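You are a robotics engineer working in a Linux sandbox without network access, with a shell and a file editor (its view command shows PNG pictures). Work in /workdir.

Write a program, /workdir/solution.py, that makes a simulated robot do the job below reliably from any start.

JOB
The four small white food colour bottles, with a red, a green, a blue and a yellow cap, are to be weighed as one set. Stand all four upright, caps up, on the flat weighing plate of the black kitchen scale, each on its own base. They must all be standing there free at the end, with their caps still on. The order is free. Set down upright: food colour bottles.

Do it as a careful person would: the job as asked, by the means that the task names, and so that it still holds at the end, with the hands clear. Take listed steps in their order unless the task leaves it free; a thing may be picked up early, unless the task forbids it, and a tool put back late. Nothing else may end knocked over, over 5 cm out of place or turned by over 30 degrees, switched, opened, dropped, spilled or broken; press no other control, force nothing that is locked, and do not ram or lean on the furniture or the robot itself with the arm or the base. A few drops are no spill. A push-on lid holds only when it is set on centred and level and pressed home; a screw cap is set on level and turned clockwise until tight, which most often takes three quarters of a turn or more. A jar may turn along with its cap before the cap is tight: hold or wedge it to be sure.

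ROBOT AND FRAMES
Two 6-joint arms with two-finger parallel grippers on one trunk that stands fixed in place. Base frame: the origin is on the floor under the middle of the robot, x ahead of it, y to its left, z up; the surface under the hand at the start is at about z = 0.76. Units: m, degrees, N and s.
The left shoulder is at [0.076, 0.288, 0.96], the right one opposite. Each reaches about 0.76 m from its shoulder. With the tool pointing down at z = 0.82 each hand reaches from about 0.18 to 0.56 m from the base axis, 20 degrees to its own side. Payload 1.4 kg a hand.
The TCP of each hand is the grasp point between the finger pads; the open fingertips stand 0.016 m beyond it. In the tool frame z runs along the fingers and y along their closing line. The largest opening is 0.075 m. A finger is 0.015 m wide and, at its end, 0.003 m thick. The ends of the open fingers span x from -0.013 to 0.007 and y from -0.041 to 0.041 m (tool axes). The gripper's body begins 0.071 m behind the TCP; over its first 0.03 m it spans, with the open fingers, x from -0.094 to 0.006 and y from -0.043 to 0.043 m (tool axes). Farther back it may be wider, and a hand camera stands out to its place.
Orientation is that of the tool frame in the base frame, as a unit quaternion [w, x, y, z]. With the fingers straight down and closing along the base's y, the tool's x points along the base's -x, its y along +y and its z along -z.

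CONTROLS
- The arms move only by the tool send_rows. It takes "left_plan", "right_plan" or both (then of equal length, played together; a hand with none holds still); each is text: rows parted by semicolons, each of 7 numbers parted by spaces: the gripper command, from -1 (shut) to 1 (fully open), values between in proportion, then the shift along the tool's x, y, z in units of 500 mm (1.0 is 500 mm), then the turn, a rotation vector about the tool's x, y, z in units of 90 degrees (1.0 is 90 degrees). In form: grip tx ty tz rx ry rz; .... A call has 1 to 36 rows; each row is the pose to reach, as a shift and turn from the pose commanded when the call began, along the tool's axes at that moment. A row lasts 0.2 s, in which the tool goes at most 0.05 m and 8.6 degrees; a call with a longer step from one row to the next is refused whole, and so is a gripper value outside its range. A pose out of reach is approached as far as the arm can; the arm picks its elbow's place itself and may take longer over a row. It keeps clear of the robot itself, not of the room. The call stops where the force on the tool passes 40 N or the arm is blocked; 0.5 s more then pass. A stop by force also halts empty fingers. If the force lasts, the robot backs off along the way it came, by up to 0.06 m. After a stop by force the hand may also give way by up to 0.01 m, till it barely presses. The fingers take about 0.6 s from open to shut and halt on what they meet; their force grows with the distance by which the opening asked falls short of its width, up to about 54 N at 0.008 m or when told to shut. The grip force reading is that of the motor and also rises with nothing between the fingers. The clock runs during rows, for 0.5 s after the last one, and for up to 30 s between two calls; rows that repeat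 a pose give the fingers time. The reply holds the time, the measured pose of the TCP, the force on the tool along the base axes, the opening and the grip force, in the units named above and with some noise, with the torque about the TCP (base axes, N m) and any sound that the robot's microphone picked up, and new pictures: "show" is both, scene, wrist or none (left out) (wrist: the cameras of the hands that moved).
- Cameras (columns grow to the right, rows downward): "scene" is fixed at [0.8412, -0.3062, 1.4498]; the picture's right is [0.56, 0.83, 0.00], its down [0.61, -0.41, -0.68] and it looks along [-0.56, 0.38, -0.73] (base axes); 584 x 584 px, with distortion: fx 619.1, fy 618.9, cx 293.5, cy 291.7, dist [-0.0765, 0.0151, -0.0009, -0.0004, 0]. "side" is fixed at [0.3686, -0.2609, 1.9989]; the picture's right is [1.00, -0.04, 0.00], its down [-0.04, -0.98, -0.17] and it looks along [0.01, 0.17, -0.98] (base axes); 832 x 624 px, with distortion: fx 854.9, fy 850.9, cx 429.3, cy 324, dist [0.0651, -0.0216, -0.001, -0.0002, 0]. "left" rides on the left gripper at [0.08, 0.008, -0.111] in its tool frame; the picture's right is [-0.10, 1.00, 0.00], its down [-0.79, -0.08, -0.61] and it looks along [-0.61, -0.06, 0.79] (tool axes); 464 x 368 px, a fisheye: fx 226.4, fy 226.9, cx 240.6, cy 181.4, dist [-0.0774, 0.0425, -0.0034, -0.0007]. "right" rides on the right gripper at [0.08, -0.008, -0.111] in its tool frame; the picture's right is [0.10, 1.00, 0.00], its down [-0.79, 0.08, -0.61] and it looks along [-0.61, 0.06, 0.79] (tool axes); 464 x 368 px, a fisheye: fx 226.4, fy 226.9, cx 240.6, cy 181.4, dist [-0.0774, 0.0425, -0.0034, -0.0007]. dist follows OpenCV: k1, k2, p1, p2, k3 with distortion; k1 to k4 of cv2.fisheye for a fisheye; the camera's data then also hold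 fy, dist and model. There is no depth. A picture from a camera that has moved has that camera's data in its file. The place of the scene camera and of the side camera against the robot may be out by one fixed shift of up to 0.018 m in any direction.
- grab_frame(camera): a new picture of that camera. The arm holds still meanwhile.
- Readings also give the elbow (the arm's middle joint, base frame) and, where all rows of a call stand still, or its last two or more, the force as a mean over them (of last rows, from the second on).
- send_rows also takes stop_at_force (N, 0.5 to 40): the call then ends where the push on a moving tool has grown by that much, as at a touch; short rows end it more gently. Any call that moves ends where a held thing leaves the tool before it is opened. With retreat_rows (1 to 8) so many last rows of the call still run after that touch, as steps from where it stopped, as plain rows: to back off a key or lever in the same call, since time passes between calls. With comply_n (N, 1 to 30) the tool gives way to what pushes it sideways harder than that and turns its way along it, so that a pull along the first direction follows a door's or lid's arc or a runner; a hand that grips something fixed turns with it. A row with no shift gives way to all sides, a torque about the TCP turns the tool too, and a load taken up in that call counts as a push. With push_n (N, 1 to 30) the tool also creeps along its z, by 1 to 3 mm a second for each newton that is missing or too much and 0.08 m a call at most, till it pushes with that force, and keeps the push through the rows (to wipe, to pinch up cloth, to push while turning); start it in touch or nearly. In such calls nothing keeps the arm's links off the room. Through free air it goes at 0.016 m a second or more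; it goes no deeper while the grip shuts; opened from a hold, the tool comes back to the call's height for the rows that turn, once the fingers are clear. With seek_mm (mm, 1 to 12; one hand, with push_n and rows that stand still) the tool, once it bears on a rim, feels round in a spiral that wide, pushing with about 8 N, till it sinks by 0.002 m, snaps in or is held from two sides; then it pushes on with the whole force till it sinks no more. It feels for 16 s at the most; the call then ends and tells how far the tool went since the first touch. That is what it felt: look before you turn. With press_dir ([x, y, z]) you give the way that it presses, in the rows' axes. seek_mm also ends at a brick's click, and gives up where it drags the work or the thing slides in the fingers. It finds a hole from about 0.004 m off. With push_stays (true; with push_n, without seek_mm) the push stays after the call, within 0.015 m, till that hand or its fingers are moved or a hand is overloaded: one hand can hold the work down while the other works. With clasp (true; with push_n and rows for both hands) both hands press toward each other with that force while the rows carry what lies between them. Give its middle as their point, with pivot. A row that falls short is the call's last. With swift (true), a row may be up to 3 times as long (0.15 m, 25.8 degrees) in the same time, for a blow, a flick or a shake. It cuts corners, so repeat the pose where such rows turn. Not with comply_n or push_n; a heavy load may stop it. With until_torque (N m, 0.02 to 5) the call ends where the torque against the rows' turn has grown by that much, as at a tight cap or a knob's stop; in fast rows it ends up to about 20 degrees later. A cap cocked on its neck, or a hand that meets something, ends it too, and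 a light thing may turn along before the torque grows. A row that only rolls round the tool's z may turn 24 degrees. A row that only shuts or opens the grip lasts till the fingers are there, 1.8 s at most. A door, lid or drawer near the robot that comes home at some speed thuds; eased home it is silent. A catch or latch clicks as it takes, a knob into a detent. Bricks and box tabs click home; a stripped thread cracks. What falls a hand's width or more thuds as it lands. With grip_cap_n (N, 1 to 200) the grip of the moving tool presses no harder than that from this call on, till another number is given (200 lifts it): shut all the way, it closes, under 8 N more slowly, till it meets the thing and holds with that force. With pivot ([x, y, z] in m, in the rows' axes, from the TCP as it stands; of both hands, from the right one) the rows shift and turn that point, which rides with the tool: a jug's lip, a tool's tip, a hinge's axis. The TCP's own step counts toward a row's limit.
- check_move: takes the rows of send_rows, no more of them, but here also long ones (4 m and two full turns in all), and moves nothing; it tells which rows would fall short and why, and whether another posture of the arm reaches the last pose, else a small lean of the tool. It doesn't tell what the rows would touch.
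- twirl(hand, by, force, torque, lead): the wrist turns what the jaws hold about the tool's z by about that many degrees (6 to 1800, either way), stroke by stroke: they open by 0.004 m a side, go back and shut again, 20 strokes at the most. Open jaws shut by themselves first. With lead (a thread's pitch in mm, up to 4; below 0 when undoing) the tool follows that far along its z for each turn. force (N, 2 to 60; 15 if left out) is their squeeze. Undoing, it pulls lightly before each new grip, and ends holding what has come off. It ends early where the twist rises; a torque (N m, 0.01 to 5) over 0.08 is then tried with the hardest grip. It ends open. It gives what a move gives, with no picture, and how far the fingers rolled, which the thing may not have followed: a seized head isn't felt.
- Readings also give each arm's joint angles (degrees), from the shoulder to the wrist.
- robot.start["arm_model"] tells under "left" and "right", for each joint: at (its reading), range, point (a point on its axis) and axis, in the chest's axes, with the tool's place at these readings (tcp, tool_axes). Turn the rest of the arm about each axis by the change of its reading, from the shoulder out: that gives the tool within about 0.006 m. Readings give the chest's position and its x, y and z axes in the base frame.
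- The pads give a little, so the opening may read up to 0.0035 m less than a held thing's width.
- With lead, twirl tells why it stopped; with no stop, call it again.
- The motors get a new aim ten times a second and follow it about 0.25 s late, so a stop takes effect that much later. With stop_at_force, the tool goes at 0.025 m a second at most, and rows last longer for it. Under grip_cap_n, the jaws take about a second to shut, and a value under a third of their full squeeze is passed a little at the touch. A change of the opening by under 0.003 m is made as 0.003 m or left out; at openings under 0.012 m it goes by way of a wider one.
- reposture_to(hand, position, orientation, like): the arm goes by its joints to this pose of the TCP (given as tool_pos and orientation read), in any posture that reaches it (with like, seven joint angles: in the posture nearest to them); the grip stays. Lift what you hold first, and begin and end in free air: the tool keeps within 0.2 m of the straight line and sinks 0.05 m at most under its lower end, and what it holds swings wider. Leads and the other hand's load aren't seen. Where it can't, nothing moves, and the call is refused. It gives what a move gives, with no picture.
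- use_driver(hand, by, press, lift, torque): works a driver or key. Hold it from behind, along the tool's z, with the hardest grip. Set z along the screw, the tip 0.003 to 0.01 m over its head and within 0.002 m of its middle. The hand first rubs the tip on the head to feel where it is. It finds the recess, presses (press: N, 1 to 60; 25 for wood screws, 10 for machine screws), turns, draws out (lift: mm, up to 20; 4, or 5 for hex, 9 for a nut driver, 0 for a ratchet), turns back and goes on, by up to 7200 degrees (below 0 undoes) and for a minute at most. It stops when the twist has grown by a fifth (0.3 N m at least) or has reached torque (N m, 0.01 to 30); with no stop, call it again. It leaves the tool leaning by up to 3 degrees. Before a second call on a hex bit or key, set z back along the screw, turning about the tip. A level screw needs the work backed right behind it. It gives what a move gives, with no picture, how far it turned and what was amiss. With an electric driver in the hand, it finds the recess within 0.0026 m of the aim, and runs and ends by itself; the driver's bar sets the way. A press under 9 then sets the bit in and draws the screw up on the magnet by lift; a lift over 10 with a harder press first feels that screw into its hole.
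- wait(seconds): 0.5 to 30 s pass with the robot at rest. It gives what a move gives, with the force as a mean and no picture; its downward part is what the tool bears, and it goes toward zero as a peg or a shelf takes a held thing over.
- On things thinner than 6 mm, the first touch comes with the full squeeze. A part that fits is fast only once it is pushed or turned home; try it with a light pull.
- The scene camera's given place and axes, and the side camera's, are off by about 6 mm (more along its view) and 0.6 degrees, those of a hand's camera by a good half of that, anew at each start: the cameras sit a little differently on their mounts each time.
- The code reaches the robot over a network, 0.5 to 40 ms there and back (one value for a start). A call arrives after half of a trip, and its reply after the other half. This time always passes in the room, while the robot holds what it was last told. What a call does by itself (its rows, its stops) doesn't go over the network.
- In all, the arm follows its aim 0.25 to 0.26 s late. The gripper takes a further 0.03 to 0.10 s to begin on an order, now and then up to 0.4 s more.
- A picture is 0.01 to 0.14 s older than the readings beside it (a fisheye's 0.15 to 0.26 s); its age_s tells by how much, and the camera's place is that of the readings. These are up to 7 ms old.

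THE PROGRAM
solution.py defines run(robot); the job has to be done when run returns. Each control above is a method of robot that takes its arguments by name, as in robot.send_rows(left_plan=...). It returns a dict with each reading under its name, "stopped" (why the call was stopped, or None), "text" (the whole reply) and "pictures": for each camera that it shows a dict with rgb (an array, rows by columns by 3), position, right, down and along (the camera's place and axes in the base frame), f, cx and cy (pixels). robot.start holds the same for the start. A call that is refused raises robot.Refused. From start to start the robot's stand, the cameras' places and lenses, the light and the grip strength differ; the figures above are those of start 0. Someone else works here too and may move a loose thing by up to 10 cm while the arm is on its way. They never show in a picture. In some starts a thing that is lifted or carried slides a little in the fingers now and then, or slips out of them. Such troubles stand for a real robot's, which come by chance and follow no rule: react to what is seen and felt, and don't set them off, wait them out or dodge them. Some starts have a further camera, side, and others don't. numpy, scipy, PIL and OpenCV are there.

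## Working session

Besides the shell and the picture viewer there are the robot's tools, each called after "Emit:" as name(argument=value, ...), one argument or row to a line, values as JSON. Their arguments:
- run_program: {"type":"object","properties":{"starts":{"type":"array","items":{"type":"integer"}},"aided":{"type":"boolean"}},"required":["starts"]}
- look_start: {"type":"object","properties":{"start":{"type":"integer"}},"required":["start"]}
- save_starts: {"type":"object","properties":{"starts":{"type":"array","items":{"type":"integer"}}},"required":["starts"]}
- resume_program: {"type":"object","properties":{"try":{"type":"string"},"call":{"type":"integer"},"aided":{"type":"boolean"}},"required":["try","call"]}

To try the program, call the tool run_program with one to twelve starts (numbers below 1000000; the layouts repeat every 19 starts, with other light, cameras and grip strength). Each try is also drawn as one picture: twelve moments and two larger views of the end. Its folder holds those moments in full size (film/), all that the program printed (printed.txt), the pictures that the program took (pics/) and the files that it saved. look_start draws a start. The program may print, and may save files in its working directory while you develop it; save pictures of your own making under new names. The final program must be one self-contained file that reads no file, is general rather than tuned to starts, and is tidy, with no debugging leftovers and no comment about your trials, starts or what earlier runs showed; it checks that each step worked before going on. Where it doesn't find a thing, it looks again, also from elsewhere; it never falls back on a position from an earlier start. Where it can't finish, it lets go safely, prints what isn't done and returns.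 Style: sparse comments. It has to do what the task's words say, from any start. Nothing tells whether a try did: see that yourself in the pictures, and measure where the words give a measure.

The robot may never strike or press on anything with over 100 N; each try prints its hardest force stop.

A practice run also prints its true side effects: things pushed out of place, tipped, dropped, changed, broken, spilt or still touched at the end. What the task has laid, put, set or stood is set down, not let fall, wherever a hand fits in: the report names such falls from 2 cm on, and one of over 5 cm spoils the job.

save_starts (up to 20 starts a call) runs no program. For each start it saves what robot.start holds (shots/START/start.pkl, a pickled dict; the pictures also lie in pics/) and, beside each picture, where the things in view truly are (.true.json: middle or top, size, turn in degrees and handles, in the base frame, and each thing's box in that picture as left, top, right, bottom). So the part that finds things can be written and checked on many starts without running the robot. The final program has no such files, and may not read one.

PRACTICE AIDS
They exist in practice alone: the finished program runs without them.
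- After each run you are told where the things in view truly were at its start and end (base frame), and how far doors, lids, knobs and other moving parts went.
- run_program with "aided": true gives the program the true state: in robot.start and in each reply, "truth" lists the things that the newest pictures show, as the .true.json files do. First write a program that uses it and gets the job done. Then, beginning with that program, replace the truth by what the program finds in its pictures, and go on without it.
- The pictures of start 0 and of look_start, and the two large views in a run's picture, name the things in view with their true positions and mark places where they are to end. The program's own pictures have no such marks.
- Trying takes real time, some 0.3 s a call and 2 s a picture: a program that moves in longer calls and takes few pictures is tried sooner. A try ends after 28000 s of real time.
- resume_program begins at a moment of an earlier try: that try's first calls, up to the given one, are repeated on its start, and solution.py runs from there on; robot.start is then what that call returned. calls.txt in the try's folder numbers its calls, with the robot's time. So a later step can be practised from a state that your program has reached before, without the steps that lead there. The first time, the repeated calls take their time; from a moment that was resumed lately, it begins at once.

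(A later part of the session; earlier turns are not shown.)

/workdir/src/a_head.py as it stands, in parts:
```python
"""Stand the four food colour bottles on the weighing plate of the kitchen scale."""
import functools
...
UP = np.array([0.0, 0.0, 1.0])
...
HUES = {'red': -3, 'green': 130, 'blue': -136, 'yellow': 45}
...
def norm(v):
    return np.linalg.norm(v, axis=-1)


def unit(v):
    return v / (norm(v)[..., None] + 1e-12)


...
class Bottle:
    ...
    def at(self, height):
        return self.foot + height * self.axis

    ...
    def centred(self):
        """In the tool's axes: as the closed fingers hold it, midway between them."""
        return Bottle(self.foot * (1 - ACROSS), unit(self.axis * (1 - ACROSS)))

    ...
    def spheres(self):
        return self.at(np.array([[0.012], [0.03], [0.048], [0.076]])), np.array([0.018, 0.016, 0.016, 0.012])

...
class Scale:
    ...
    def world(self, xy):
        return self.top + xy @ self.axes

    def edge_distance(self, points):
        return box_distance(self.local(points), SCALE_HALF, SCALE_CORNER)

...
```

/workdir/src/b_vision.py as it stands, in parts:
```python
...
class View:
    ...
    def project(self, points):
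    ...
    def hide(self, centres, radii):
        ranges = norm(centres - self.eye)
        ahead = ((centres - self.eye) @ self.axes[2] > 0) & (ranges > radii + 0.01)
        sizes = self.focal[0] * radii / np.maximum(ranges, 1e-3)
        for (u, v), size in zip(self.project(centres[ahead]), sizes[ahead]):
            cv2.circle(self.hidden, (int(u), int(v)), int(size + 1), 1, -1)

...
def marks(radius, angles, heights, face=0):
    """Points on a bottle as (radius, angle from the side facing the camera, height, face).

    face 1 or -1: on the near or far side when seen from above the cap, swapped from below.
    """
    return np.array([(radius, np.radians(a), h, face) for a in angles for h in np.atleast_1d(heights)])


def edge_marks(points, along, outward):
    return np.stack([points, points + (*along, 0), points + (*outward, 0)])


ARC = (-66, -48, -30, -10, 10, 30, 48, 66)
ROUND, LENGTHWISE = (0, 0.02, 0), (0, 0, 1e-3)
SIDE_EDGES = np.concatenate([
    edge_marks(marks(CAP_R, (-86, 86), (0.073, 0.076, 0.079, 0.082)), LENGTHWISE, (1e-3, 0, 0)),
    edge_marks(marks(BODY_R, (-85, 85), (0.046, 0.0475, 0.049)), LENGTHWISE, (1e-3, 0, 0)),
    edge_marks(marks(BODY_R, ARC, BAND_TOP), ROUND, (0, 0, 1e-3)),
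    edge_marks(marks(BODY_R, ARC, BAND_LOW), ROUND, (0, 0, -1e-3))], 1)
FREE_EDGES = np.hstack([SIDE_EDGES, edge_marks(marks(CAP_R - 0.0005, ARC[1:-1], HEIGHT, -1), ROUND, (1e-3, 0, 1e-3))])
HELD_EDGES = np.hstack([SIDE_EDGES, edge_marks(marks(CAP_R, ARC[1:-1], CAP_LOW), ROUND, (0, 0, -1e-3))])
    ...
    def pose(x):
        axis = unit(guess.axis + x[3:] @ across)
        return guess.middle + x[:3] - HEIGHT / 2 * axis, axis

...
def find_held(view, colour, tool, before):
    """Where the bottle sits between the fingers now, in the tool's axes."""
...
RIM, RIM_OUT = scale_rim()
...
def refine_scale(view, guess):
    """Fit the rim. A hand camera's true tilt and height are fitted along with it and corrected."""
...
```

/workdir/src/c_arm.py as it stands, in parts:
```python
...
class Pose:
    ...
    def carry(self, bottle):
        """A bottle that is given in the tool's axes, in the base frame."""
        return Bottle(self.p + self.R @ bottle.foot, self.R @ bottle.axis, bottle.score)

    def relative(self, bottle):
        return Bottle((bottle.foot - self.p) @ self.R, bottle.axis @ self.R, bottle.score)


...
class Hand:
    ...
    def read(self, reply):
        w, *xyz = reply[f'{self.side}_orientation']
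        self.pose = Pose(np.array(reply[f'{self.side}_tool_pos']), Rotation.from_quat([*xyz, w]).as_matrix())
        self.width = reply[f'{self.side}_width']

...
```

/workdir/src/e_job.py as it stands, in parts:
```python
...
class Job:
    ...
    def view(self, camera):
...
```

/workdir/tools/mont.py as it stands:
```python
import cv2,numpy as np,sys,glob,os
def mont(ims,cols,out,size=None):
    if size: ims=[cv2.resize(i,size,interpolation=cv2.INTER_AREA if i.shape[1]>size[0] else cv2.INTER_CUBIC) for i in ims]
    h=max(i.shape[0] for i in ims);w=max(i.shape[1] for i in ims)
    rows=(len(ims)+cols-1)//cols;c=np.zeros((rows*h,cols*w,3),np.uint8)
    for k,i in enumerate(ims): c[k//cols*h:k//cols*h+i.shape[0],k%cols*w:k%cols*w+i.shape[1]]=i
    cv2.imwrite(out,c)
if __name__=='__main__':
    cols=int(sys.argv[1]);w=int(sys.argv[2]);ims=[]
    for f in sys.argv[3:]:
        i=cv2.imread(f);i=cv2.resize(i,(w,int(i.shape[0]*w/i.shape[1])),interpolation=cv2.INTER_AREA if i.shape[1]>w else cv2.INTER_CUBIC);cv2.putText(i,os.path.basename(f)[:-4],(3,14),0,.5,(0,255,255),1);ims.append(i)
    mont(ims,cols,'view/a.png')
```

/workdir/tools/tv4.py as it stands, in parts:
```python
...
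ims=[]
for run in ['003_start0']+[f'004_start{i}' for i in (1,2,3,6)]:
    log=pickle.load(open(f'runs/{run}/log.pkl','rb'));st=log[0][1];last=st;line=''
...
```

```bash
cd /workdir && cut -c1-230 runs/007_start0/debug.txt; wc -l src/*
```

```text
  6   7.5 stock scale [  5 -12] -1 s0.97 {'scene': [0, -20]} r[  8 -15]s1.00 g[  6 -15]s1.00 b[  5 -14]s1.00 y[  5 -12]s0.89
  6   7.5 plan yellow right 0.09 t42 h33 w0.075 slots [635 -82 801] 0.0s
 10  11.1  sight True yellow offset [-9  6  6] err [-4 -6  6] [635 -82 801] s0.88
 10  11.1 plan yellow right 0.09 t42 h33 w0.075 slots [635 -82 801] 1.4s
 12  14.4  sight True yellow offset [-10   8   6] err [-5 -4  6] [635 -82 801] s1.00
 14  20.0   !! MOVED ['yellow', 'food'] [630 -70 801   0] -> [634 -77 802   1]
 15  20.0  pick True t43 h37 err[-9  2  5] true z/tilt [802   1] w0.0308 loose=False fit(t41 h36 y-5 s1.00)
 18  23.2  firm True t43 h37 err[-9  3  6] true z/tilt [840   1] w0.0308 loose=False fit(t43 h37 y-6 s1.00)
 18  23.2  hold 0.06 [ 507 -207  819]
 20  25.1  firm True t43 h37 err[-8 -1  5] true z/tilt [841   0] w0.0308 loose=False fit(t42 h37 y-5 s1.00)
 22  27.1  firm True t43 h37 err[-7 -2  3] true z/tilt [842   0] w0.0308 loose=False fit(t42 h36 y-6 s1.00)
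 36  40.1  touch True dz [-4.  -4.  -4.  -3.6 -0.2 -0.2  0.3] t43 h37 err[-8 -2  2] true z/tilt [820   3] w0.0308 loose=False fit(t42 h36 y-6 s1.00)
 39  44.6  down {'y': [58, -44, 0]}
 42  47.0 stock scale [  5 -11] -1 s0.92 {'scene': [0, -19]} r[  8 -14]s1.00 g[  6 -14]s1.00 b[  5 -13]s1.00 y[  7 -10]s0.97m-7
 42  47.0 plan yellow right 0.00 t18 h33 w0.075 slots [ 533 -214  819] 0.1s
 45  50.0  sight True yellow offset [-9  0  4] err [ -2 -11   4] [ 533 -215  819] s0.83
 45  50.0 plan yellow right 0.00 t18 h33 w0.075 slots [ 533 -215  819] 0.8s
 47  52.7  sight True yellow offset [-11   4   7] err [-4 -7  7] [ 533 -215  819] s1.00
 49  57.8   !! MOVED ['yellow', 'food'] [ 526 -204  819    0] -> [ 528 -213  820    1]
 50  57.8  pick True t18 h31 err[-6  2  6] true z/tilt [820   1] w0.0308 loose=False fit(t26 h32 y-5 s0.94)
 53  60.3  firm True t18 h31 err[-5  3  8] true z/tilt [839   2] w0.0308 loose=False fit(t23 h30 y-5 s0.69)
 53  60.3  hold 0.01 [ 507 -207  819]
 55  61.7  firm True t18 h31 err[-5  2  7] true z/tilt [840   2] w0.0308 loose=False fit(t26 h32 y-5 s1.00)
 68  73.8  touch True dz [-4.6 -3.7 -4.7 -3.1 -2.4 -0.1  0.2] t18 h31 err[-5  3  6] true z/tilt [820   1] w0.0308 loose=False fit(t26 h32 y-5 s1.00)
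 71  78.3  down {'y': [52, -45, 0]}
 74  80.2 stock scale [  5 -13] -1 s0.92 {'scene': [0, -21]} r[  8 -16]s1.00 g[  7 -16]s1.00 b[  5 -15]s1.00 y[  7 -12]s1.00m-1
 74  80.2 plan yellow right 0.00 t18 h33 w0.075 slots [ 527 -217  819] 0.1s
 77  83.4  sight True yellow offset [-10   3   6] err [ -3 -10   6] [ 527 -217  819] s0.83
 77  83.4 plan yellow right 0.00 t18 h33 w0.075 slots [ 527 -217  819] 0.8s
 79  86.0  sight True yellow offset [-11   7   7] err [-4 -5  7] [ 527 -217  819] s1.00
 81  91.0   !! MOVED ['yellow', 'food'] [ 520 -205  819    0] -> [ 521 -213  820    1]
 82  91.0  pick True t19 h32 err[-5  3  6] true z/tilt [820   1] w0.0308 loose=False fit(t22 h33 y-5 s0.96)
 85  93.7  firm True t19 h32 err[-5  2  7] true z/tilt [843   1] w0.0305 loose=False fit(t25 h32 y-5 s0.82)
 85  93.7  hold 0.01 [ 507 -209  819]
 87  95.0  firm True t19 h32 err[-5  2  7] true z/tilt [839   2] w0.0305 loose=False fit(t25 h32 y-5 s0.82)
100 107.5  touch True dz [-3.9 -4.4 -3.6 -4.8 -1.1  0.   0.2] t19 h32 err[-6  3  6] true z/tilt [820   1] w0.0305 loose=False fit(t25 h32 y-5 s0.82)
103 111.9  down {'y': [52, -48, 0]}
106 113.9 stock scale [  4 -10] -1 s0.94 {'scene': [-1, -18]} r[  7 -14]s1.00 g[  6 -13]s1.00 b[  4 -12]s1.00 y[ 6 -9]s1.00m-1
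106 113.9 plan yellow right 0.00 t18 h33 w0.075 slots [ 526 -217  819] 0.1s
109 117.0  sight True yellow offset [-9  0  4] err [-2 -9  4] [ 526 -217  819] s0.80
109 117.0 plan yellow right 0.00 t18 h33 w0.075 slots [ 526 -217  819] 0.8s
111 119.6  sight True yellow offset [-10   3   7] err [-4 -6  7] [ 526 -217  819] s0.96
113 124.8   !! MOVED ['yellow', 'food'] [ 520 -208  819    0] -> [ 521 -217  820    1]
114 124.8  pick True t19 h31 err[-5  3  6] true z/tilt [820   1] w0.0305 loose=False fit(t25 h31 y-5 s0.93)
117 127.3  firm True t19 h31 err[-6  2  7] true z/tilt [841   2] w0.0305 loose=False fit(t26 h32 y-5 s0.98)
117 127.3  hold 0.02 [ 506 -206  819]
119 128.6  firm True t19 h31 err[-5  3  7] true z/tilt [840   2] w0.0305 loose=False fit(t25 h31 y-5 s0.91)
132 140.9  touch True dz [-4.3 -3.4 -4.5 -3.4 -1.4 -0.4  0.2] t19 h31 err[-5  2  5] true z/tilt [820   2] w0.0305 loose=False fit(t25 h31 y-5 s0.91)
135 145.4  down {'y': [52, -44, 0]}
138 147.3 stock scale [  5 -12] -1 s0.95 {'scene': [0, -20]} r[  8 -15]s1.00 g[  7 -15]s1.00 b[  5 -13]s1.00 y[  7 -11]s0.98m-1
138 147.3 plan yellow right 0.00 t18 h33 w0.075 slots [ 527 -215  819] 0.1s
141 150.4  sight True yellow offset [-10   1   5] err [ -3 -10   5] [ 527 -215  819] s0.83
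141 150.4 plan yellow right 0.00 t18 h33 w0.075 slots [ 527 -215  819] 0.8s
143 153.1  sight True yellow offset [-11   5   7] err [-4 -6  7] [ 527 -215  819] s1.00
145 158.0   !! MOVED ['yellow', 'food'] [ 520 -204  819    0] -> [ 521 -212  820    0]
146 158.0  pick True t19 h31 err[-5  1  6] true z/tilt [820   0] w0.0305 loose=False fit(t23 h31 y-5 s0.85)
149 160.5  firm False t19 h49 err[-7  0 10] true z/tilt [820   0] w0.0305 loose=False fit(t20 h49 y-6 s0.66)
149 160.5  hold 0.01 [ 508 -207  819]
151 161.9  firm True t19 h49 err[-7  1 11] true z/tilt [837   1] w0.0305 loose=True fit(t25 h53 y-6 s0.84)
157 168.0  touch True dz [17.7  2.9 -5.8 -1.5 -2.  -2.1  0. ] t19 h49 err[-7  1 10] true z/tilt [830   2] w0.0305 loose=True fit(t25 h53 y-6 s0.84)
158 169.2   !! MOVED ['yellow', 'food'] [ 514 -208  830    2] -> [ 512 -209  819    0]
160 172.5  down {'y': [44, -49, 0]}
163 174.4 stock scale [  5 -11] -1 s0.93 {'scene': [0, -19]} r[  8 -14]s1.00 g[  7 -14]s1.00 b[  5 -13]s1.00 y[  0 -10]s0.85m10
163 174.4 plan blue right 0.22 t48 h33 w0.075 slots [635  27 801] 0.0s
167 178.6  sight True blue offset [-9  7  6] err [-4 -6  6] [635  27 801] s0.91
167 178.6 plan blue right 0.50 t48 h33 w0.075 slots [635  27 801] 1.1s
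169 181.6  sight True blue offset [-10   9   7] err [-5 -4  7] [635  27 801] s1.00
171 186.4   !! MOVED ['blue', 'food'] [630  40 801   0] -> [634  33 802   0]
172 186.4  pick True t48 h33 err[-8  2  6] true z/tilt [802   0] w0.0311 loose=False fit(t47 h33 y-5 s0.99)
175 189.6  firm True t48 h33 err[-9  2  7] true z/tilt [844   1] w0.0311 loose=False fit(t49 h33 y-6 s0.95)
175 189.6  hold 0.38 [ 437 -206  819]
177 191.7  firm True t48 h33 err[-7  0  6] true z/tilt [843   1] w0.0311 loose=False fit(t50 h33 y-6 s0.82)
179 193.8  firm True t48 h33 err[-6 -2  3] true z/tilt [845   1] w0.0311 loose=False fit(t49 h33 y-6 s0.81)
181 195.9  firm True t48 h33 err[-6 -4  2] true z/tilt [845   0] w0.0311 loose=False fit(t47 h32 y-6 s1.00)
193 207.2  touch True dz [-4.6 -4.  -4.3 -3.2 -3.5 -0.3  0.3] t48 h33 err[-7 -3  1] true z/tilt [820   2] w0.0311 loose=False fit(t47 h32 y-6 s1.00)
196 211.6  down {'b': [-16, -41, 0], 'y': [44, -49, 0]}
199 214.4 stock scale [  5 -11] -1 s0.93 {'scene': [0, -19]} r[  8 -14]s1.00 g[  7 -14]s1.00 b[  8 -11]s1.00m16 y[  8 -10]s1.00m6
199 214.4 plan green right 0.05 t27 h33 w0.075 slots [497  66 801] 0.0s
202 218.1  sight True green offset [-5  7  8] err [ 2 -8  8] [497  66 801] s0.82
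202 218.1 plan green right 0.06 t27 h33 w0.075 slots [497  66 801] 0.6s
204 220.6  sight True green offset [-7  9  9] err [-1 -5  9] [497  66 801] s0.94
206 225.3   !! MOVED ['green', 'food'] [490  80 801   0] -> [496  76 802   0]
207 225.3  pick True t27 h30 err[-7 -1  8] true z/tilt [802   0] w0.0311 loose=False fit(t30 h28 y-6 s0.68)
210 228.5  firm True t27 h30 err[-7 -2 10] true z/tilt [846   1] w0.0311 loose=False fit(t32 h30 y-6 s0.90)
210 228.5  hold 0.21 [ 508 -137  819]
212 230.8  firm False t27 h34 err[-1  0  3] true z/tilt [843   1] w0.0308 loose=False fit(t34 h32 y-6 s0.81)
212 230.8  hold 0.29 [ 508 -137  819]
214 233.4  firm True t27 h34 err[-1  1  3] true z/tilt [844   1] w0.0308 loose=False fit(t31 h30 y-6 s0.90)
228 246.6  touch True dz [-3.4 -3.9 -4.2 -4.4 -1.4 -0.4  0.2] t27 h34 err[-2  1  2] true z/tilt [820   2] w0.0308 loose=False fit(t31 h30 y-6 s0.90)
231 251.0  down {'b': [-16, -41, 0], 'g': [48, 25, 0], 'y': [44, -49, 0]}
234 253.0 stock scale [  5 -13] -1 s0.94 {'scene': [0, -21]} r[  8 -16]s1.00 g[  8 -13]s1.00m4 b[  8 -13]s1.00m16 y[  8 -12]s1.00m6
234 253.0 plan red right 0.10 t27 h33 w0.075 slots [368  24 801] 0.1s
237 256.7  sight True red offset [-5  7  8] err [ 3 -9  8] [368  24 801] s0.86
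237 256.7 plan red right 0.10 t27 h33 w0.075 slots [368  24 801] 0.5s
239 259.1  sight True red offset [-8  9 10] err [ 1 -7 10] [368  24 801] s1.00
241 263.9   !! MOVED ['red', 'food'] [360  40 801   0] -> [367  34 802   0]
242 263.9  pick True t28 h33 err[-5 -2  9] true z/tilt [802   0] w0.0305 loose=False fit(t29 h33 y-5 s1.00)
245 266.8  firm True t28 h33 err[-5 -3 10] true z/tilt [839   2] w0.0305 loose=False fit(t29 h33 y-5 s1.00)
245 266.8  hold 0.31 [ 438 -138  819]
247 269.0  firm True t28 h33 err[-5 -3  9] true z/tilt [843   1] w0.0305 loose=False fit(t28 h33 y-6 s1.00)
249 271.1  firm True t28 h33 err[-6 -2  7] true z/tilt [843   1] w0.0305 loose=False fit(t27 h31 y-6 s0.75)
262 283.3  touch True dz [-3.8 -3.9 -3.9 -3.9 -2.8  0.1  0.1] t28 h33 err[-7 -2  6] true z/tilt [820   1] w0.0305 loose=False fit(t27 h31 y-6 s0.75)
265 287.7  down {'b': [-16, -42, 0], 'g': [48, 25, 0], 'r': [-15, 27, 0], 'y': [44, -49, 0]}
268 289.7 stock scale [  6 -16] -1 s0.93 {'scene': [1, -24]} r[  9 -16]s1.00m30 g[  8 -16]s1.00m4 b[  9 -15]s1.00m16 y[  9 -15]s1.00m6
268 289.7 plan None 0.0s
270 293.1 plan None 0.0s
  127 src/a_head.py
  338 src/b_vision.py
  196 src/c_arm.py
  231 src/d_plan.py
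  408 src/e_job.py
 1300 total
```

View /workdir/runs/007_start0/film.png

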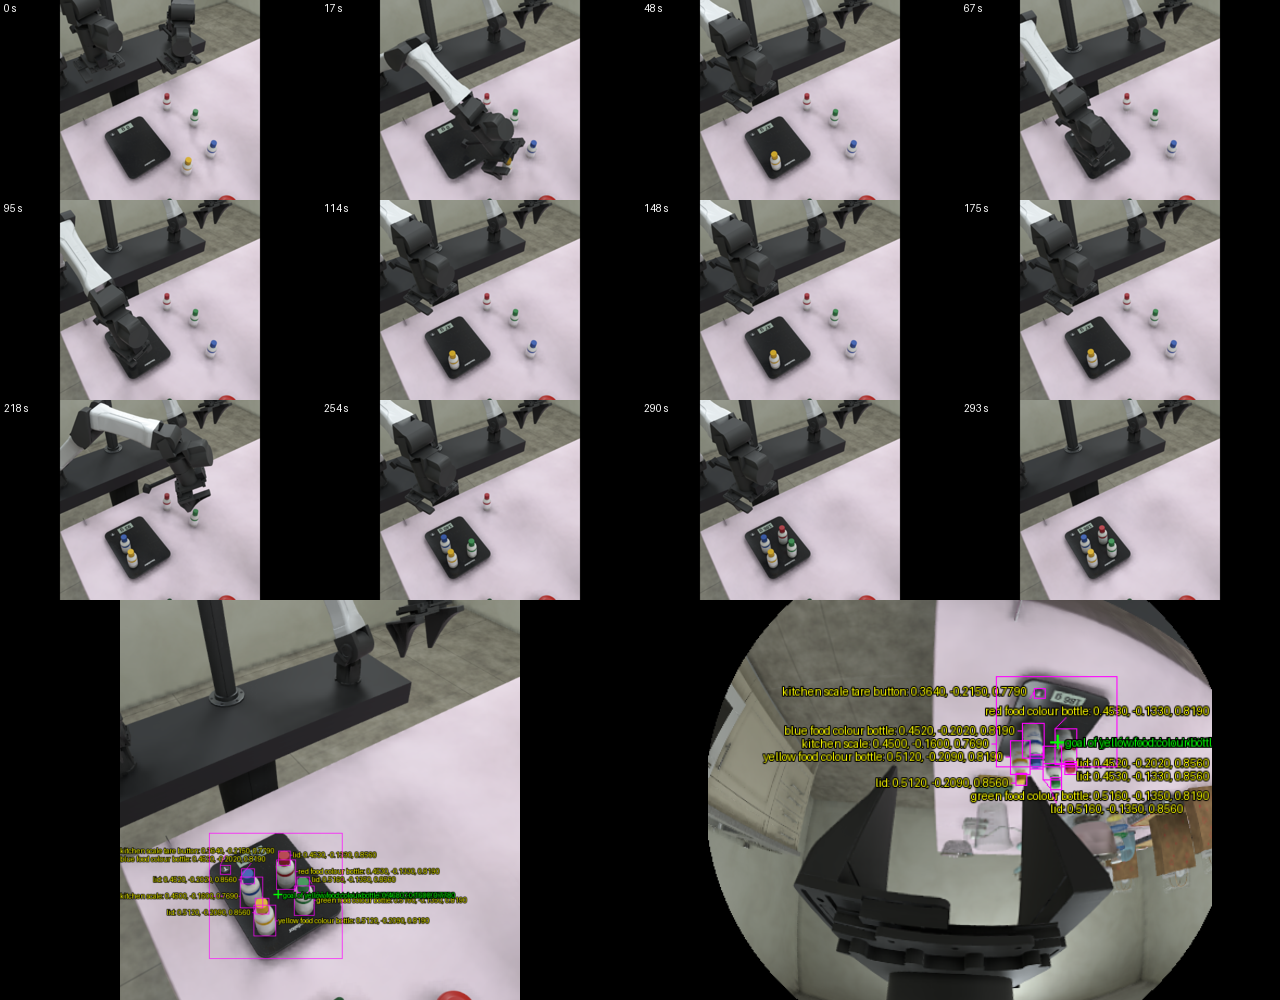

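```bash
cd /workdir && cat > tools/lib.py <<'E'
import sys,time,types,pickle,glob;sys.path.insert(0,'tools')
exec(''.join(open(f'src/{f}.py').read() for f in('a_head','b_vision','c_arm','d_plan','e_job')))
from mont import mont
np.set_printoptions(precision=1,suppress=True,linewidth=200)
def mm(v): return np.round(np.asarray(v)*1000).astype(int)
class Replay:
    """steps through a log; grab_frame gives the picture of the current entry"""
    def __init__(s,run):
        s.dir=glob.glob(f'runs/{run}*')[0];log=pickle.load(open(s.dir+'/log.pkl','rb'))
        s.log=log if len(log[0])==4 else [(i,t,{},r) for i,(t,r) in enumerate(log)]
        s.start=s.log[0][3];s.job=Job(s);s.truth={}
    def __iter__(s):
        for s.i,(s.n,s.name,s.kw,s.r) in enumerate(s.log):
            if 'right_tool_pos' in s.r:
                for h in s.job.hands: h.read(s.r);h.aim=h.pose
            s.truth.update({t['name']:t for t in s.r.get('truth',[]) if 'centre' in t})
            s.cam=next(iter(s.r.get('pictures',{})),None) if 'right_tool_pos' not in s.r else None
            yield s
    def grab_frame(s,camera):
        p=dict(s.r['pictures'][camera])
        if 'rgb' not in p: p['rgb']=cv2.imread(f'{s.dir}/pics/{s.n:03d}_{camera}.png')[...,::-1]
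        return {'pictures':{camera:p}}
    def true(s,name): return np.array(s.truth[name if ' ' in name else name+' food colour bottle']['centre'])
def draw(v,pts,col=(0,255,255),im=None):
    if im is None: im=v.rgb[...,::-1].astype(np.uint8).copy();im[v.hidden>0,1]+=40
    for u in v.project(pts): cv2.circle(im,(int(u[0]),int(u[1])),1,col,-1)
    return im
E
cat > tools/th1.py <<'E'
from lib import *
ims=[]
for run in ['007_start0']+[f'004_start{i}' for i in (1,2,3,4,5)]:
    for s in Replay(run):
        h=s.job.hands[1]
        if s.cam!='right' or not 0.026<h.width<0.036: continue
        top=s.true('kitchen scale')+[0,0,.009];sc=Scale(top,0.)
        if sc.edge_distance(h.pose.p)>-.02: continue
        c=min(HUES,key=lambda c:norm(s.true(c)-h.pose.p) if c+' food colour bottle' in s.truth else 9);b=Bottle(s.true(c)-.041*UP,UP)
        v=s.job.view('right');v.hide(b.spheres()[0],b.spheres()[1]+.008)
        f=refine_scale(v,Scale(top+[.012,-.008,0],0.02))
        seen=find_held(s.job.view('right'),c,h.pose,h.pose.relative(b).centred())
        e=h.pose.carry(seen).at(.041)-s.true(c)
        print(run[4:],s.n,c[0],'scale err',mm(f.top-top)[:2],f'yaw {np.degrees(f.yaw):.1f} s{f.score:.2f}','held err',mm(e)[:2],'tcp-bottle',mm(h.pose.p-s.true(c))[:2],'tilt',round(np.degrees(np.arccos(-h.pose.R[2,2]))))
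        ims.append(draw(v,f.world(RIM)))
mont(ims[::3][:12],4,'view/a.png')
E
python3 tools/th1.py
```

```text
start0 22 y scale err [14  2] yaw 12.8 s0.13 held err [-7 -8] tcp-bottle [-3  0] tilt 41
start0 50 y scale err [48 -5] yaw -7.8 s0.24 held err [-11   1] tcp-bottle [-6  2] tilt 18[ WARN:0@0.848] global loadsave.cpp:275 findDecoder imread_('runs/007_start0/pics/053_right.png'): can't open/read file: check file path/integrity
Traceback (most recent call last):
  File "/workdir/tools/th1.py", line 10, in <module>
    v=s.job.view('right');v.hide(b.spheres()[0],b.spheres()[1]+.008)
  File "<string>", line 945, in view
  File "/workdir/tools/lib.py", line 21, in grab_frame
    if 'rgb' not in p: p['rgb']=cv2.imread(f'{s.dir}/pics/{s.n:03d}_{camera}.png')[...,::-1]
                                ~~~~~~~~~~~~~~~~~~~~~~~~~~~~~~~~~~~~~~~~~~~~~~~~~~^^^^^^^^^^
TypeError: 'NoneType' object is not subscriptable
```

View /workdir/view/a.png

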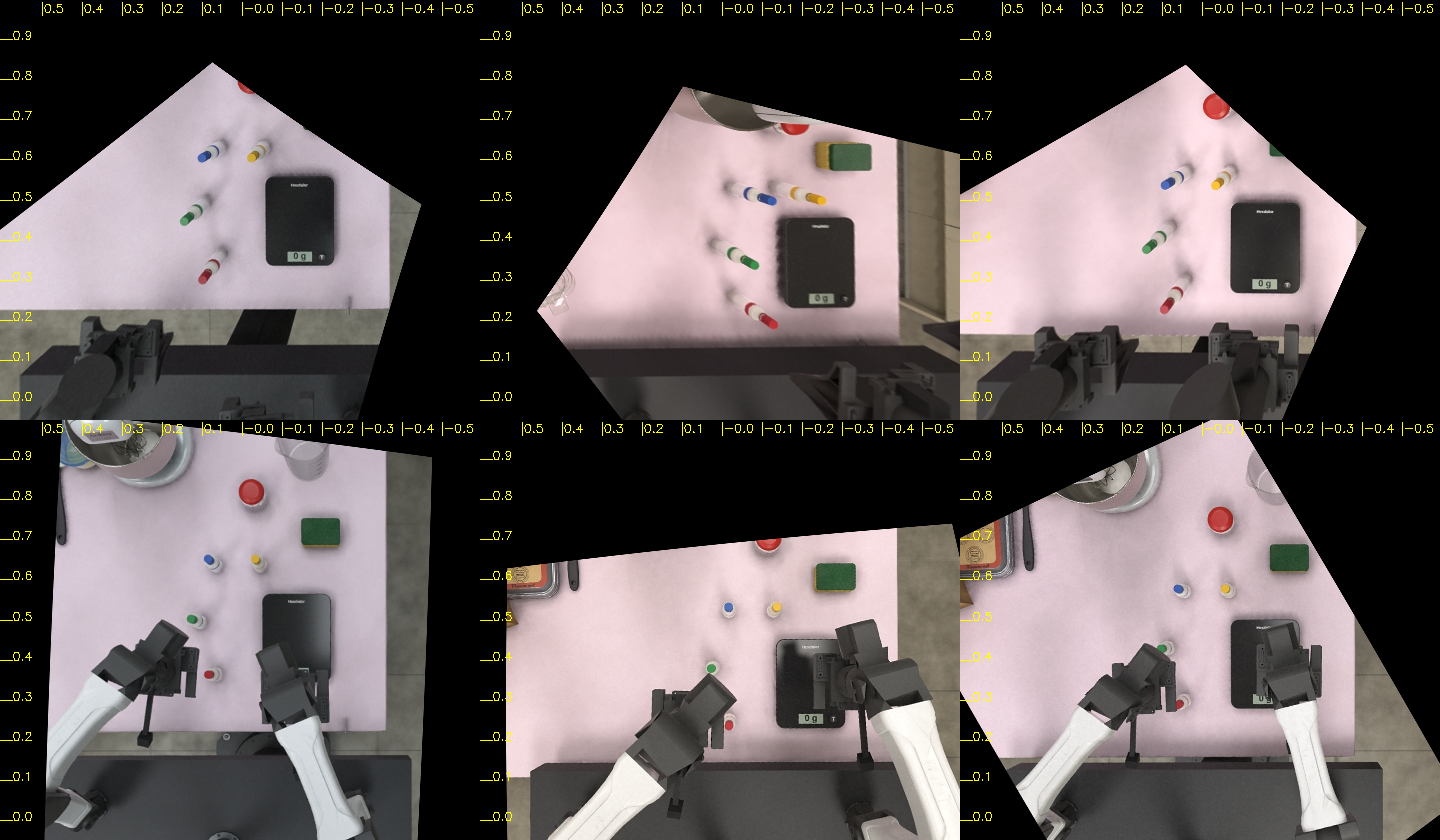

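```bash
cd /workdir && ls runs/007_start0/pics/*.png | xargs -n1 basename | tr '\n' ' '; ls runs/007_start0; head -c 600 runs/007_start0/printed.txt
```

```text
000_left.png 000_right.png 000_scene.png 000_side.png 003_scene.png 005_right.png 006_scene.png 008_scene.png 009_side.png 010_right.png 012_right.png 016_right.png 020_right.png 022_right.png 024_right.png 025_scene.png 046_right.png 047_scene.png 049_scene.png 050_right.png 052_right.png 056_right.png 059_right.png 061_right.png 062_scene.png 082_right.png 083_scene.png 085_scene.png 086_right.png 088_right.png 092_right.png 095_right.png 097_right.png 098_scene.png 118_right.png 119_scene.png 121_scene.png 122_right.png 124_right.png 128_right.png 131_right.png 133_right.png 134_scene.png 153_right.png 154_scene.png 156_scene.png 157_right.png 159_right.png 162_right.png 166_right.png 168_right.png 180_right.png 181_scene.png 183_scene.png 184_side.png 185_right.png 187_right.png 190_right.png 194_right.png 196_right.png 198_right.png 200_right.png 201_scene.png 218_right.png 219_scene.png 221_scene.png 222_right.png 224_right.png 227_right.png 230_right.png 233_right.png 235_right.png 236_scene.png 255_right.png 256_scene.png 258_scene.png 259_right.png 261_right.png 264_right.png 267_right.png 269_right.png 272_right.png 273_scene.png 291_right.png 292_scene.png 294_scene.png calls.txt
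debug.txt
film
film.png
log.pkl
pics
printed.txt
solution.py
Done: all four bottles stand on the weighing plate.
```

```bash
cd /workdir && python3 - <<'E'
p=open('tools/lib.py').read()
p=p.replace("s.start=s.log[0][3];","s.files=dict(zip([i for i,e in enumerate(s.log) if e[1]=='grab_frame'],sorted((f for f in glob.glob(s.dir+'/pics/*.png') if '/000_' not in f),key=lambda f:int(f.split('/')[-1].split('_')[0]))))\n        s.start=s.log[0][3];")
p=p.replace("cv2.imread(f'{s.dir}/pics/{s.n:03d}_{camera}.png')","cv2.imread(s.files[s.i])")
open('tools/lib.py','w').write(p)
E
python3 tools/th1.py
```

```text
start0 22 y scale err [ 2 -2] yaw -2.6 s0.78 held err [-5 -8] tcp-bottle [-3  0] tilt 41
start0 50 y scale err [-2 -3] yaw -1.7 s0.76 held err [-6 -3] tcp-bottle [-6  2] tilt 18
start0 53 y scale err [-2 -3] yaw -1.6 s0.77 held err [7 0] tcp-bottle [-5  3] tilt 17
start0 55 y scale err [-2 -3] yaw -1.6 s0.80 held err [-6 -3] tcp-bottle [-6  2] tilt 17
start0 82 y scale err [-3 -3] yaw -1.7 s0.78 held err [6 0] tcp-bottle [-4  3] tilt 19
start0 85 y scale err [-2 -3] yaw -1.6 s0.78 held err [-6 -3] tcp-bottle [-4  2] tilt 18
start0 87 y scale err [-2 -4] yaw -1.7 s0.80 held err [ 7 -1] tcp-bottle [-4  2] tilt 17
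start0 114 y scale err [-3 -3] yaw -1.7 s0.77 held err [-6 -3] tcp-bottle [-4  3] tilt 19
start0 117 y scale err [-2 -4] yaw -1.6 s0.79 held err [-5 -3] tcp-bottle [-5  2] tilt 17
start0 119 y scale err [-3 -3] yaw -1.7 s0.80 held err [-6 -3] tcp-bottle [-4  3] tilt 18
start0 146 y scale err [-2 -3] yaw -1.8 s0.78 held err [ 6 -1] tcp-bottle [-5  1] tilt 19
start0 149 y scale err [-2 -4] yaw -1.8 s0.80 held err [ 6 -2] tcp-bottle [-4  1] tilt 17
start0 151 y scale err [-3 -3] yaw -1.7 s0.81 held err [ 4 -2] tcp-bottle [-5  2] tilt 18
start0 179 b scale err [-2 -5] yaw -1.0 s0.71 held err [-2 -6] tcp-bottle [-3  0] tilt 47
start0 181 b scale err [21 -6] yaw -2.1 s0.74 held err [-3 -9] tcp-bottle [-3 -2] tilt 47
start0 214 g scale err [-3 -5] yaw -2.4 s0.69 held err [ 1 -4] tcp-bottle [-9 -2] tilt 26
start0 249 r scale err [-3 -7] yaw -2.4 s0.74 held err [-5 -8] tcp-bottle [-6 -2] tilt 27
start1 13 y scale err [3 5] yaw 0.6 s0.81 held err [1 6] tcp-bottle [-1  3] tilt 17
start1 28 b scale err [ 1 11] yaw 0.4 s0.76 held err [0 9] tcp-bottle [-4  6] tilt 24
start1 43 g scale err [3 7] yaw 0.5 s0.92 held err [2 7] tcp-bottle [-5  3] tilt 16
start1 58 r scale err [ 1 16] yaw 0.5 s0.86 held err [ 9 17] tcp-bottle [-8  6] tilt 16
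start2 13 y scale err [ 3 -5] yaw 0.5 s0.79 held err [ 4 -5] tcp-bottle [ 3 -3] tilt 27
start2 28 b scale err [ 5 -4] yaw 0.2 s0.76 held err [ 7 -4] tcp-bottle [ 2 -5] tilt 37
start2 43 g scale err [ 5 -4] yaw 0.8 s0.92 held err [13  2] tcp-bottle [ 4 -1] tilt 22
start2 58 r scale err [ 4 -4] yaw 0.7 s0.74 held err [11  1] tcp-bottle [ 7 -1] tilt 15
start3 13 y scale err [-1  1] yaw -2.0 s0.78 held err [-3  0] tcp-bottle [3 0] tilt 35
start3 28 b scale err [0 4] yaw -1.3 s0.74 held err [-2 -1] tcp-bottle [0 0] tilt 48
start4 13 y scale err [ 4 -7] yaw 2.1 s0.82 held err [ 4 -5] tcp-bottle [3 1] tilt 18
start4 28 b scale err [ 7 -5] yaw 1.8 s0.75 held err [12  0] tcp-bottle [4 1] tilt 24
start4 43 g scale err [ 5 -5] yaw 2.2 s0.92 held err [ 5 -4] tcp-bottle [0 0] tilt 15
start4 58 r scale err [8 4] yaw 1.9 s0.80 held err [17  4] tcp-bottle [-2  0] tilt 15
start5 13 y scale err [-2  1] yaw 0.7 s0.80 held err [-5  2] tcp-bottle [-1  2] tilt 27
start5 28 b scale err [-3  5] yaw 0.5 s0.75 held err [0 6] tcp-bottle [-1  3] tilt 37
start5 43 g scale err [-2  3] yaw 0.6 s0.90 held err [10  8] tcp-bottle [-3  2] tilt 22
start5 58 r scale err [22  5] yaw -1.3 s0.69 held err [-4  6] tcp-bottle [-5  2] tilt 15
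```

View /workdir/view/a.png

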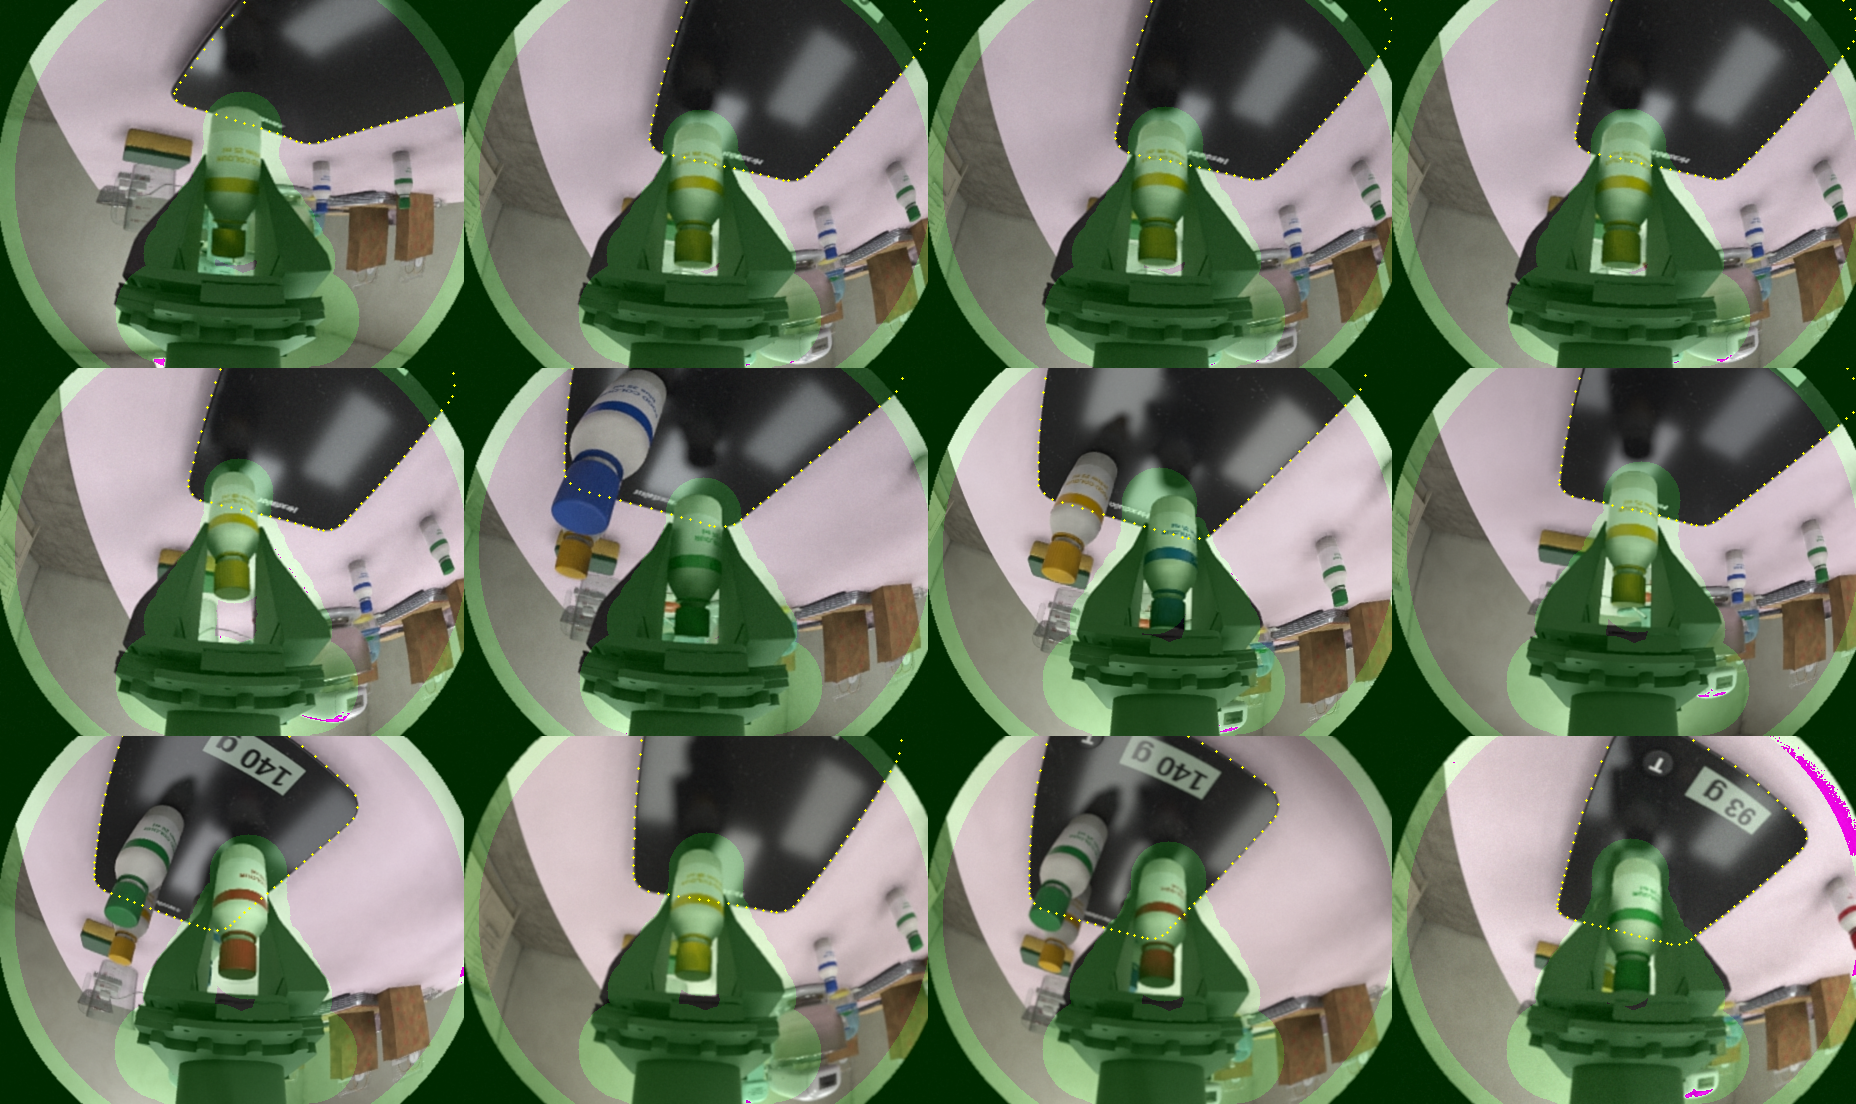

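```bash
cd /workdir && cat > tools/th2.py <<'E'
from lib import *
import lib
V={'low':HELD_EDGES,'top':FREE_EDGES,'side':SIDE_EDGES,'ring':np.hstack([FREE_EDGES, edge_marks(marks(0.0105, ARC[1:-1], 0.0655), ROUND, (0, 0, -1e-3))])};R={k:[] for k in V};SC=[];ims=[]
for run in ['007_start0']+[f'004_start{i}' for i in (1,2,3,4,5)]:
    for s in Replay(run):
        h=s.job.hands[1]
        if run[:3]=='007' and 22<=s.n<=38 and 'right_tool_pos' in s.r: print(s.n,mm(h.pose.p),mm(s.true('yellow')),s.truth['yellow food colour bottle'].get('tilt'),s.r['right_contact_force'])
        if s.cam!='right' or not 0.026<h.width<0.036: continue
        c=min(HUES,key=lambda c:norm(s.true(c)-h.pose.p) if c+' food colour bottle' in s.truth else 9);b=Bottle(s.true(c)-.041*UP,UP)
        v=s.job.view('right')
        for k,e in V.items():
            lib.HELD_EDGES=e;seen=h.pose.carry(find_held(v,c,h.pose,h.pose.relative(b).centred()))
            e=(seen.at(.047)-b.at(.047));f=unit(h.pose.R[:,2]*[1,1,0])
            R[k].append((int(run[-1]),e@f*1000,e[2]*1000,np.degrees(seen.axis@f),seen.score))
        if s.n in(22,55,214,249,13,43):
            u=v.project(b.at(.06)).astype(int);ims.append(cv2.resize(v.rgb[u[1]-60:u[1]+60,u[0]-45:u[0]+45,::-1].clip(0,127).astype(np.uint8)*2,None,fx=3,fy=3,interpolation=cv2.INTER_CUBIC))
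for k,a in R.items():
    a=np.array(a);res=np.concatenate([a[a[:,0]==i,1:4]-np.median(a[a[:,0]==i,1:4],0) for i in range(6)])
    print(k,'mean',a[:,1:4].mean(0),'sd',a[:,1:4].std(0),'within-run sd',res.std(0),'max',abs(res).max(0),'score',np.percentile(a[:,4],[0,10,50])*100)
mont(ims[:12],6,'view/a.png')
E
python3 tools/th2.py
```

```text
24 [ 508 -206  844] [ 511 -205  845] 1 [-1.3, 0.4, -2.2]
25 [ 512 -205  848] [ 514 -205  849] 0 [0.2, 0.2, -2.8]
26 [ 516 -205  846] [ 519 -205  848] 2 [-2.1, 0.0, 1.6]
27 [ 516 -205  841] [ 519 -205  843] 1 [0.5, 0.0, 1.7]
28 [ 515 -205  838] [ 518 -205  839] 1 [-1.1, 0.6, 2.4]
29 [ 516 -204  834] [ 519 -205  835] 1 [0.1, 0.0, 2.1]
30 [ 516 -204  830] [ 519 -205  831] 1 [0.0, 1.3, 1.7]
31 [ 516 -204  826] [ 519 -205  827] 1 [-0.7, -0.1, 1.3]
32 [ 516 -205  822] [ 519 -205  824] 1 [-0.2, 0.0, 1.2]
33 [ 516 -204  818] [ 519 -205  820] 1 [0.3, -0.6, 1.6]
34 [ 519 -204  818] [ 522 -204  820] 2 [-0.3, -0.3, 2.7]
35 [ 522 -204  818] [ 525 -204  820] 3 [-0.9, 1.2, 3.9]
36 [ 522 -204  818] [ 525 -204  820] 3 [0.2, 0.2, 1.7]
37 [ 521 -204  818] [ 526 -204  819] 0 [1.5, 0.6, 1.5]
38 [ 498 -214  865] [ 526 -204  819] 0 [3.5, 1.2, -1.0]
low mean [2.4 1.5 0.5] sd [7.6 6.1 4.2] within-run sd [5.6 3.8 4.2] max [15.8  9.1 11.2] score [60.3 68.2 93.4]
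top mean [2.3 1.5 2.4] sd [6.9 5.7 2.9] within-run sd [3.2 3.6 2.7] max [9.5 9.3 8.6] score [59.1 68.3 99.1]
side mean [3.  1.2 3.3] sd [5.4 5.1 2. ] within-run sd [1.8 2.2 1.3] max [5.9 6.1 4.4] score [56.4 74.1 98.6]
ring mean [0.1 2.5 5.3] sd [5.8 5.2 5. ] within-run sd [2.7 3.2 4.6] max [12.   7.9 13.3] score [62.  66.7 98.3]
```

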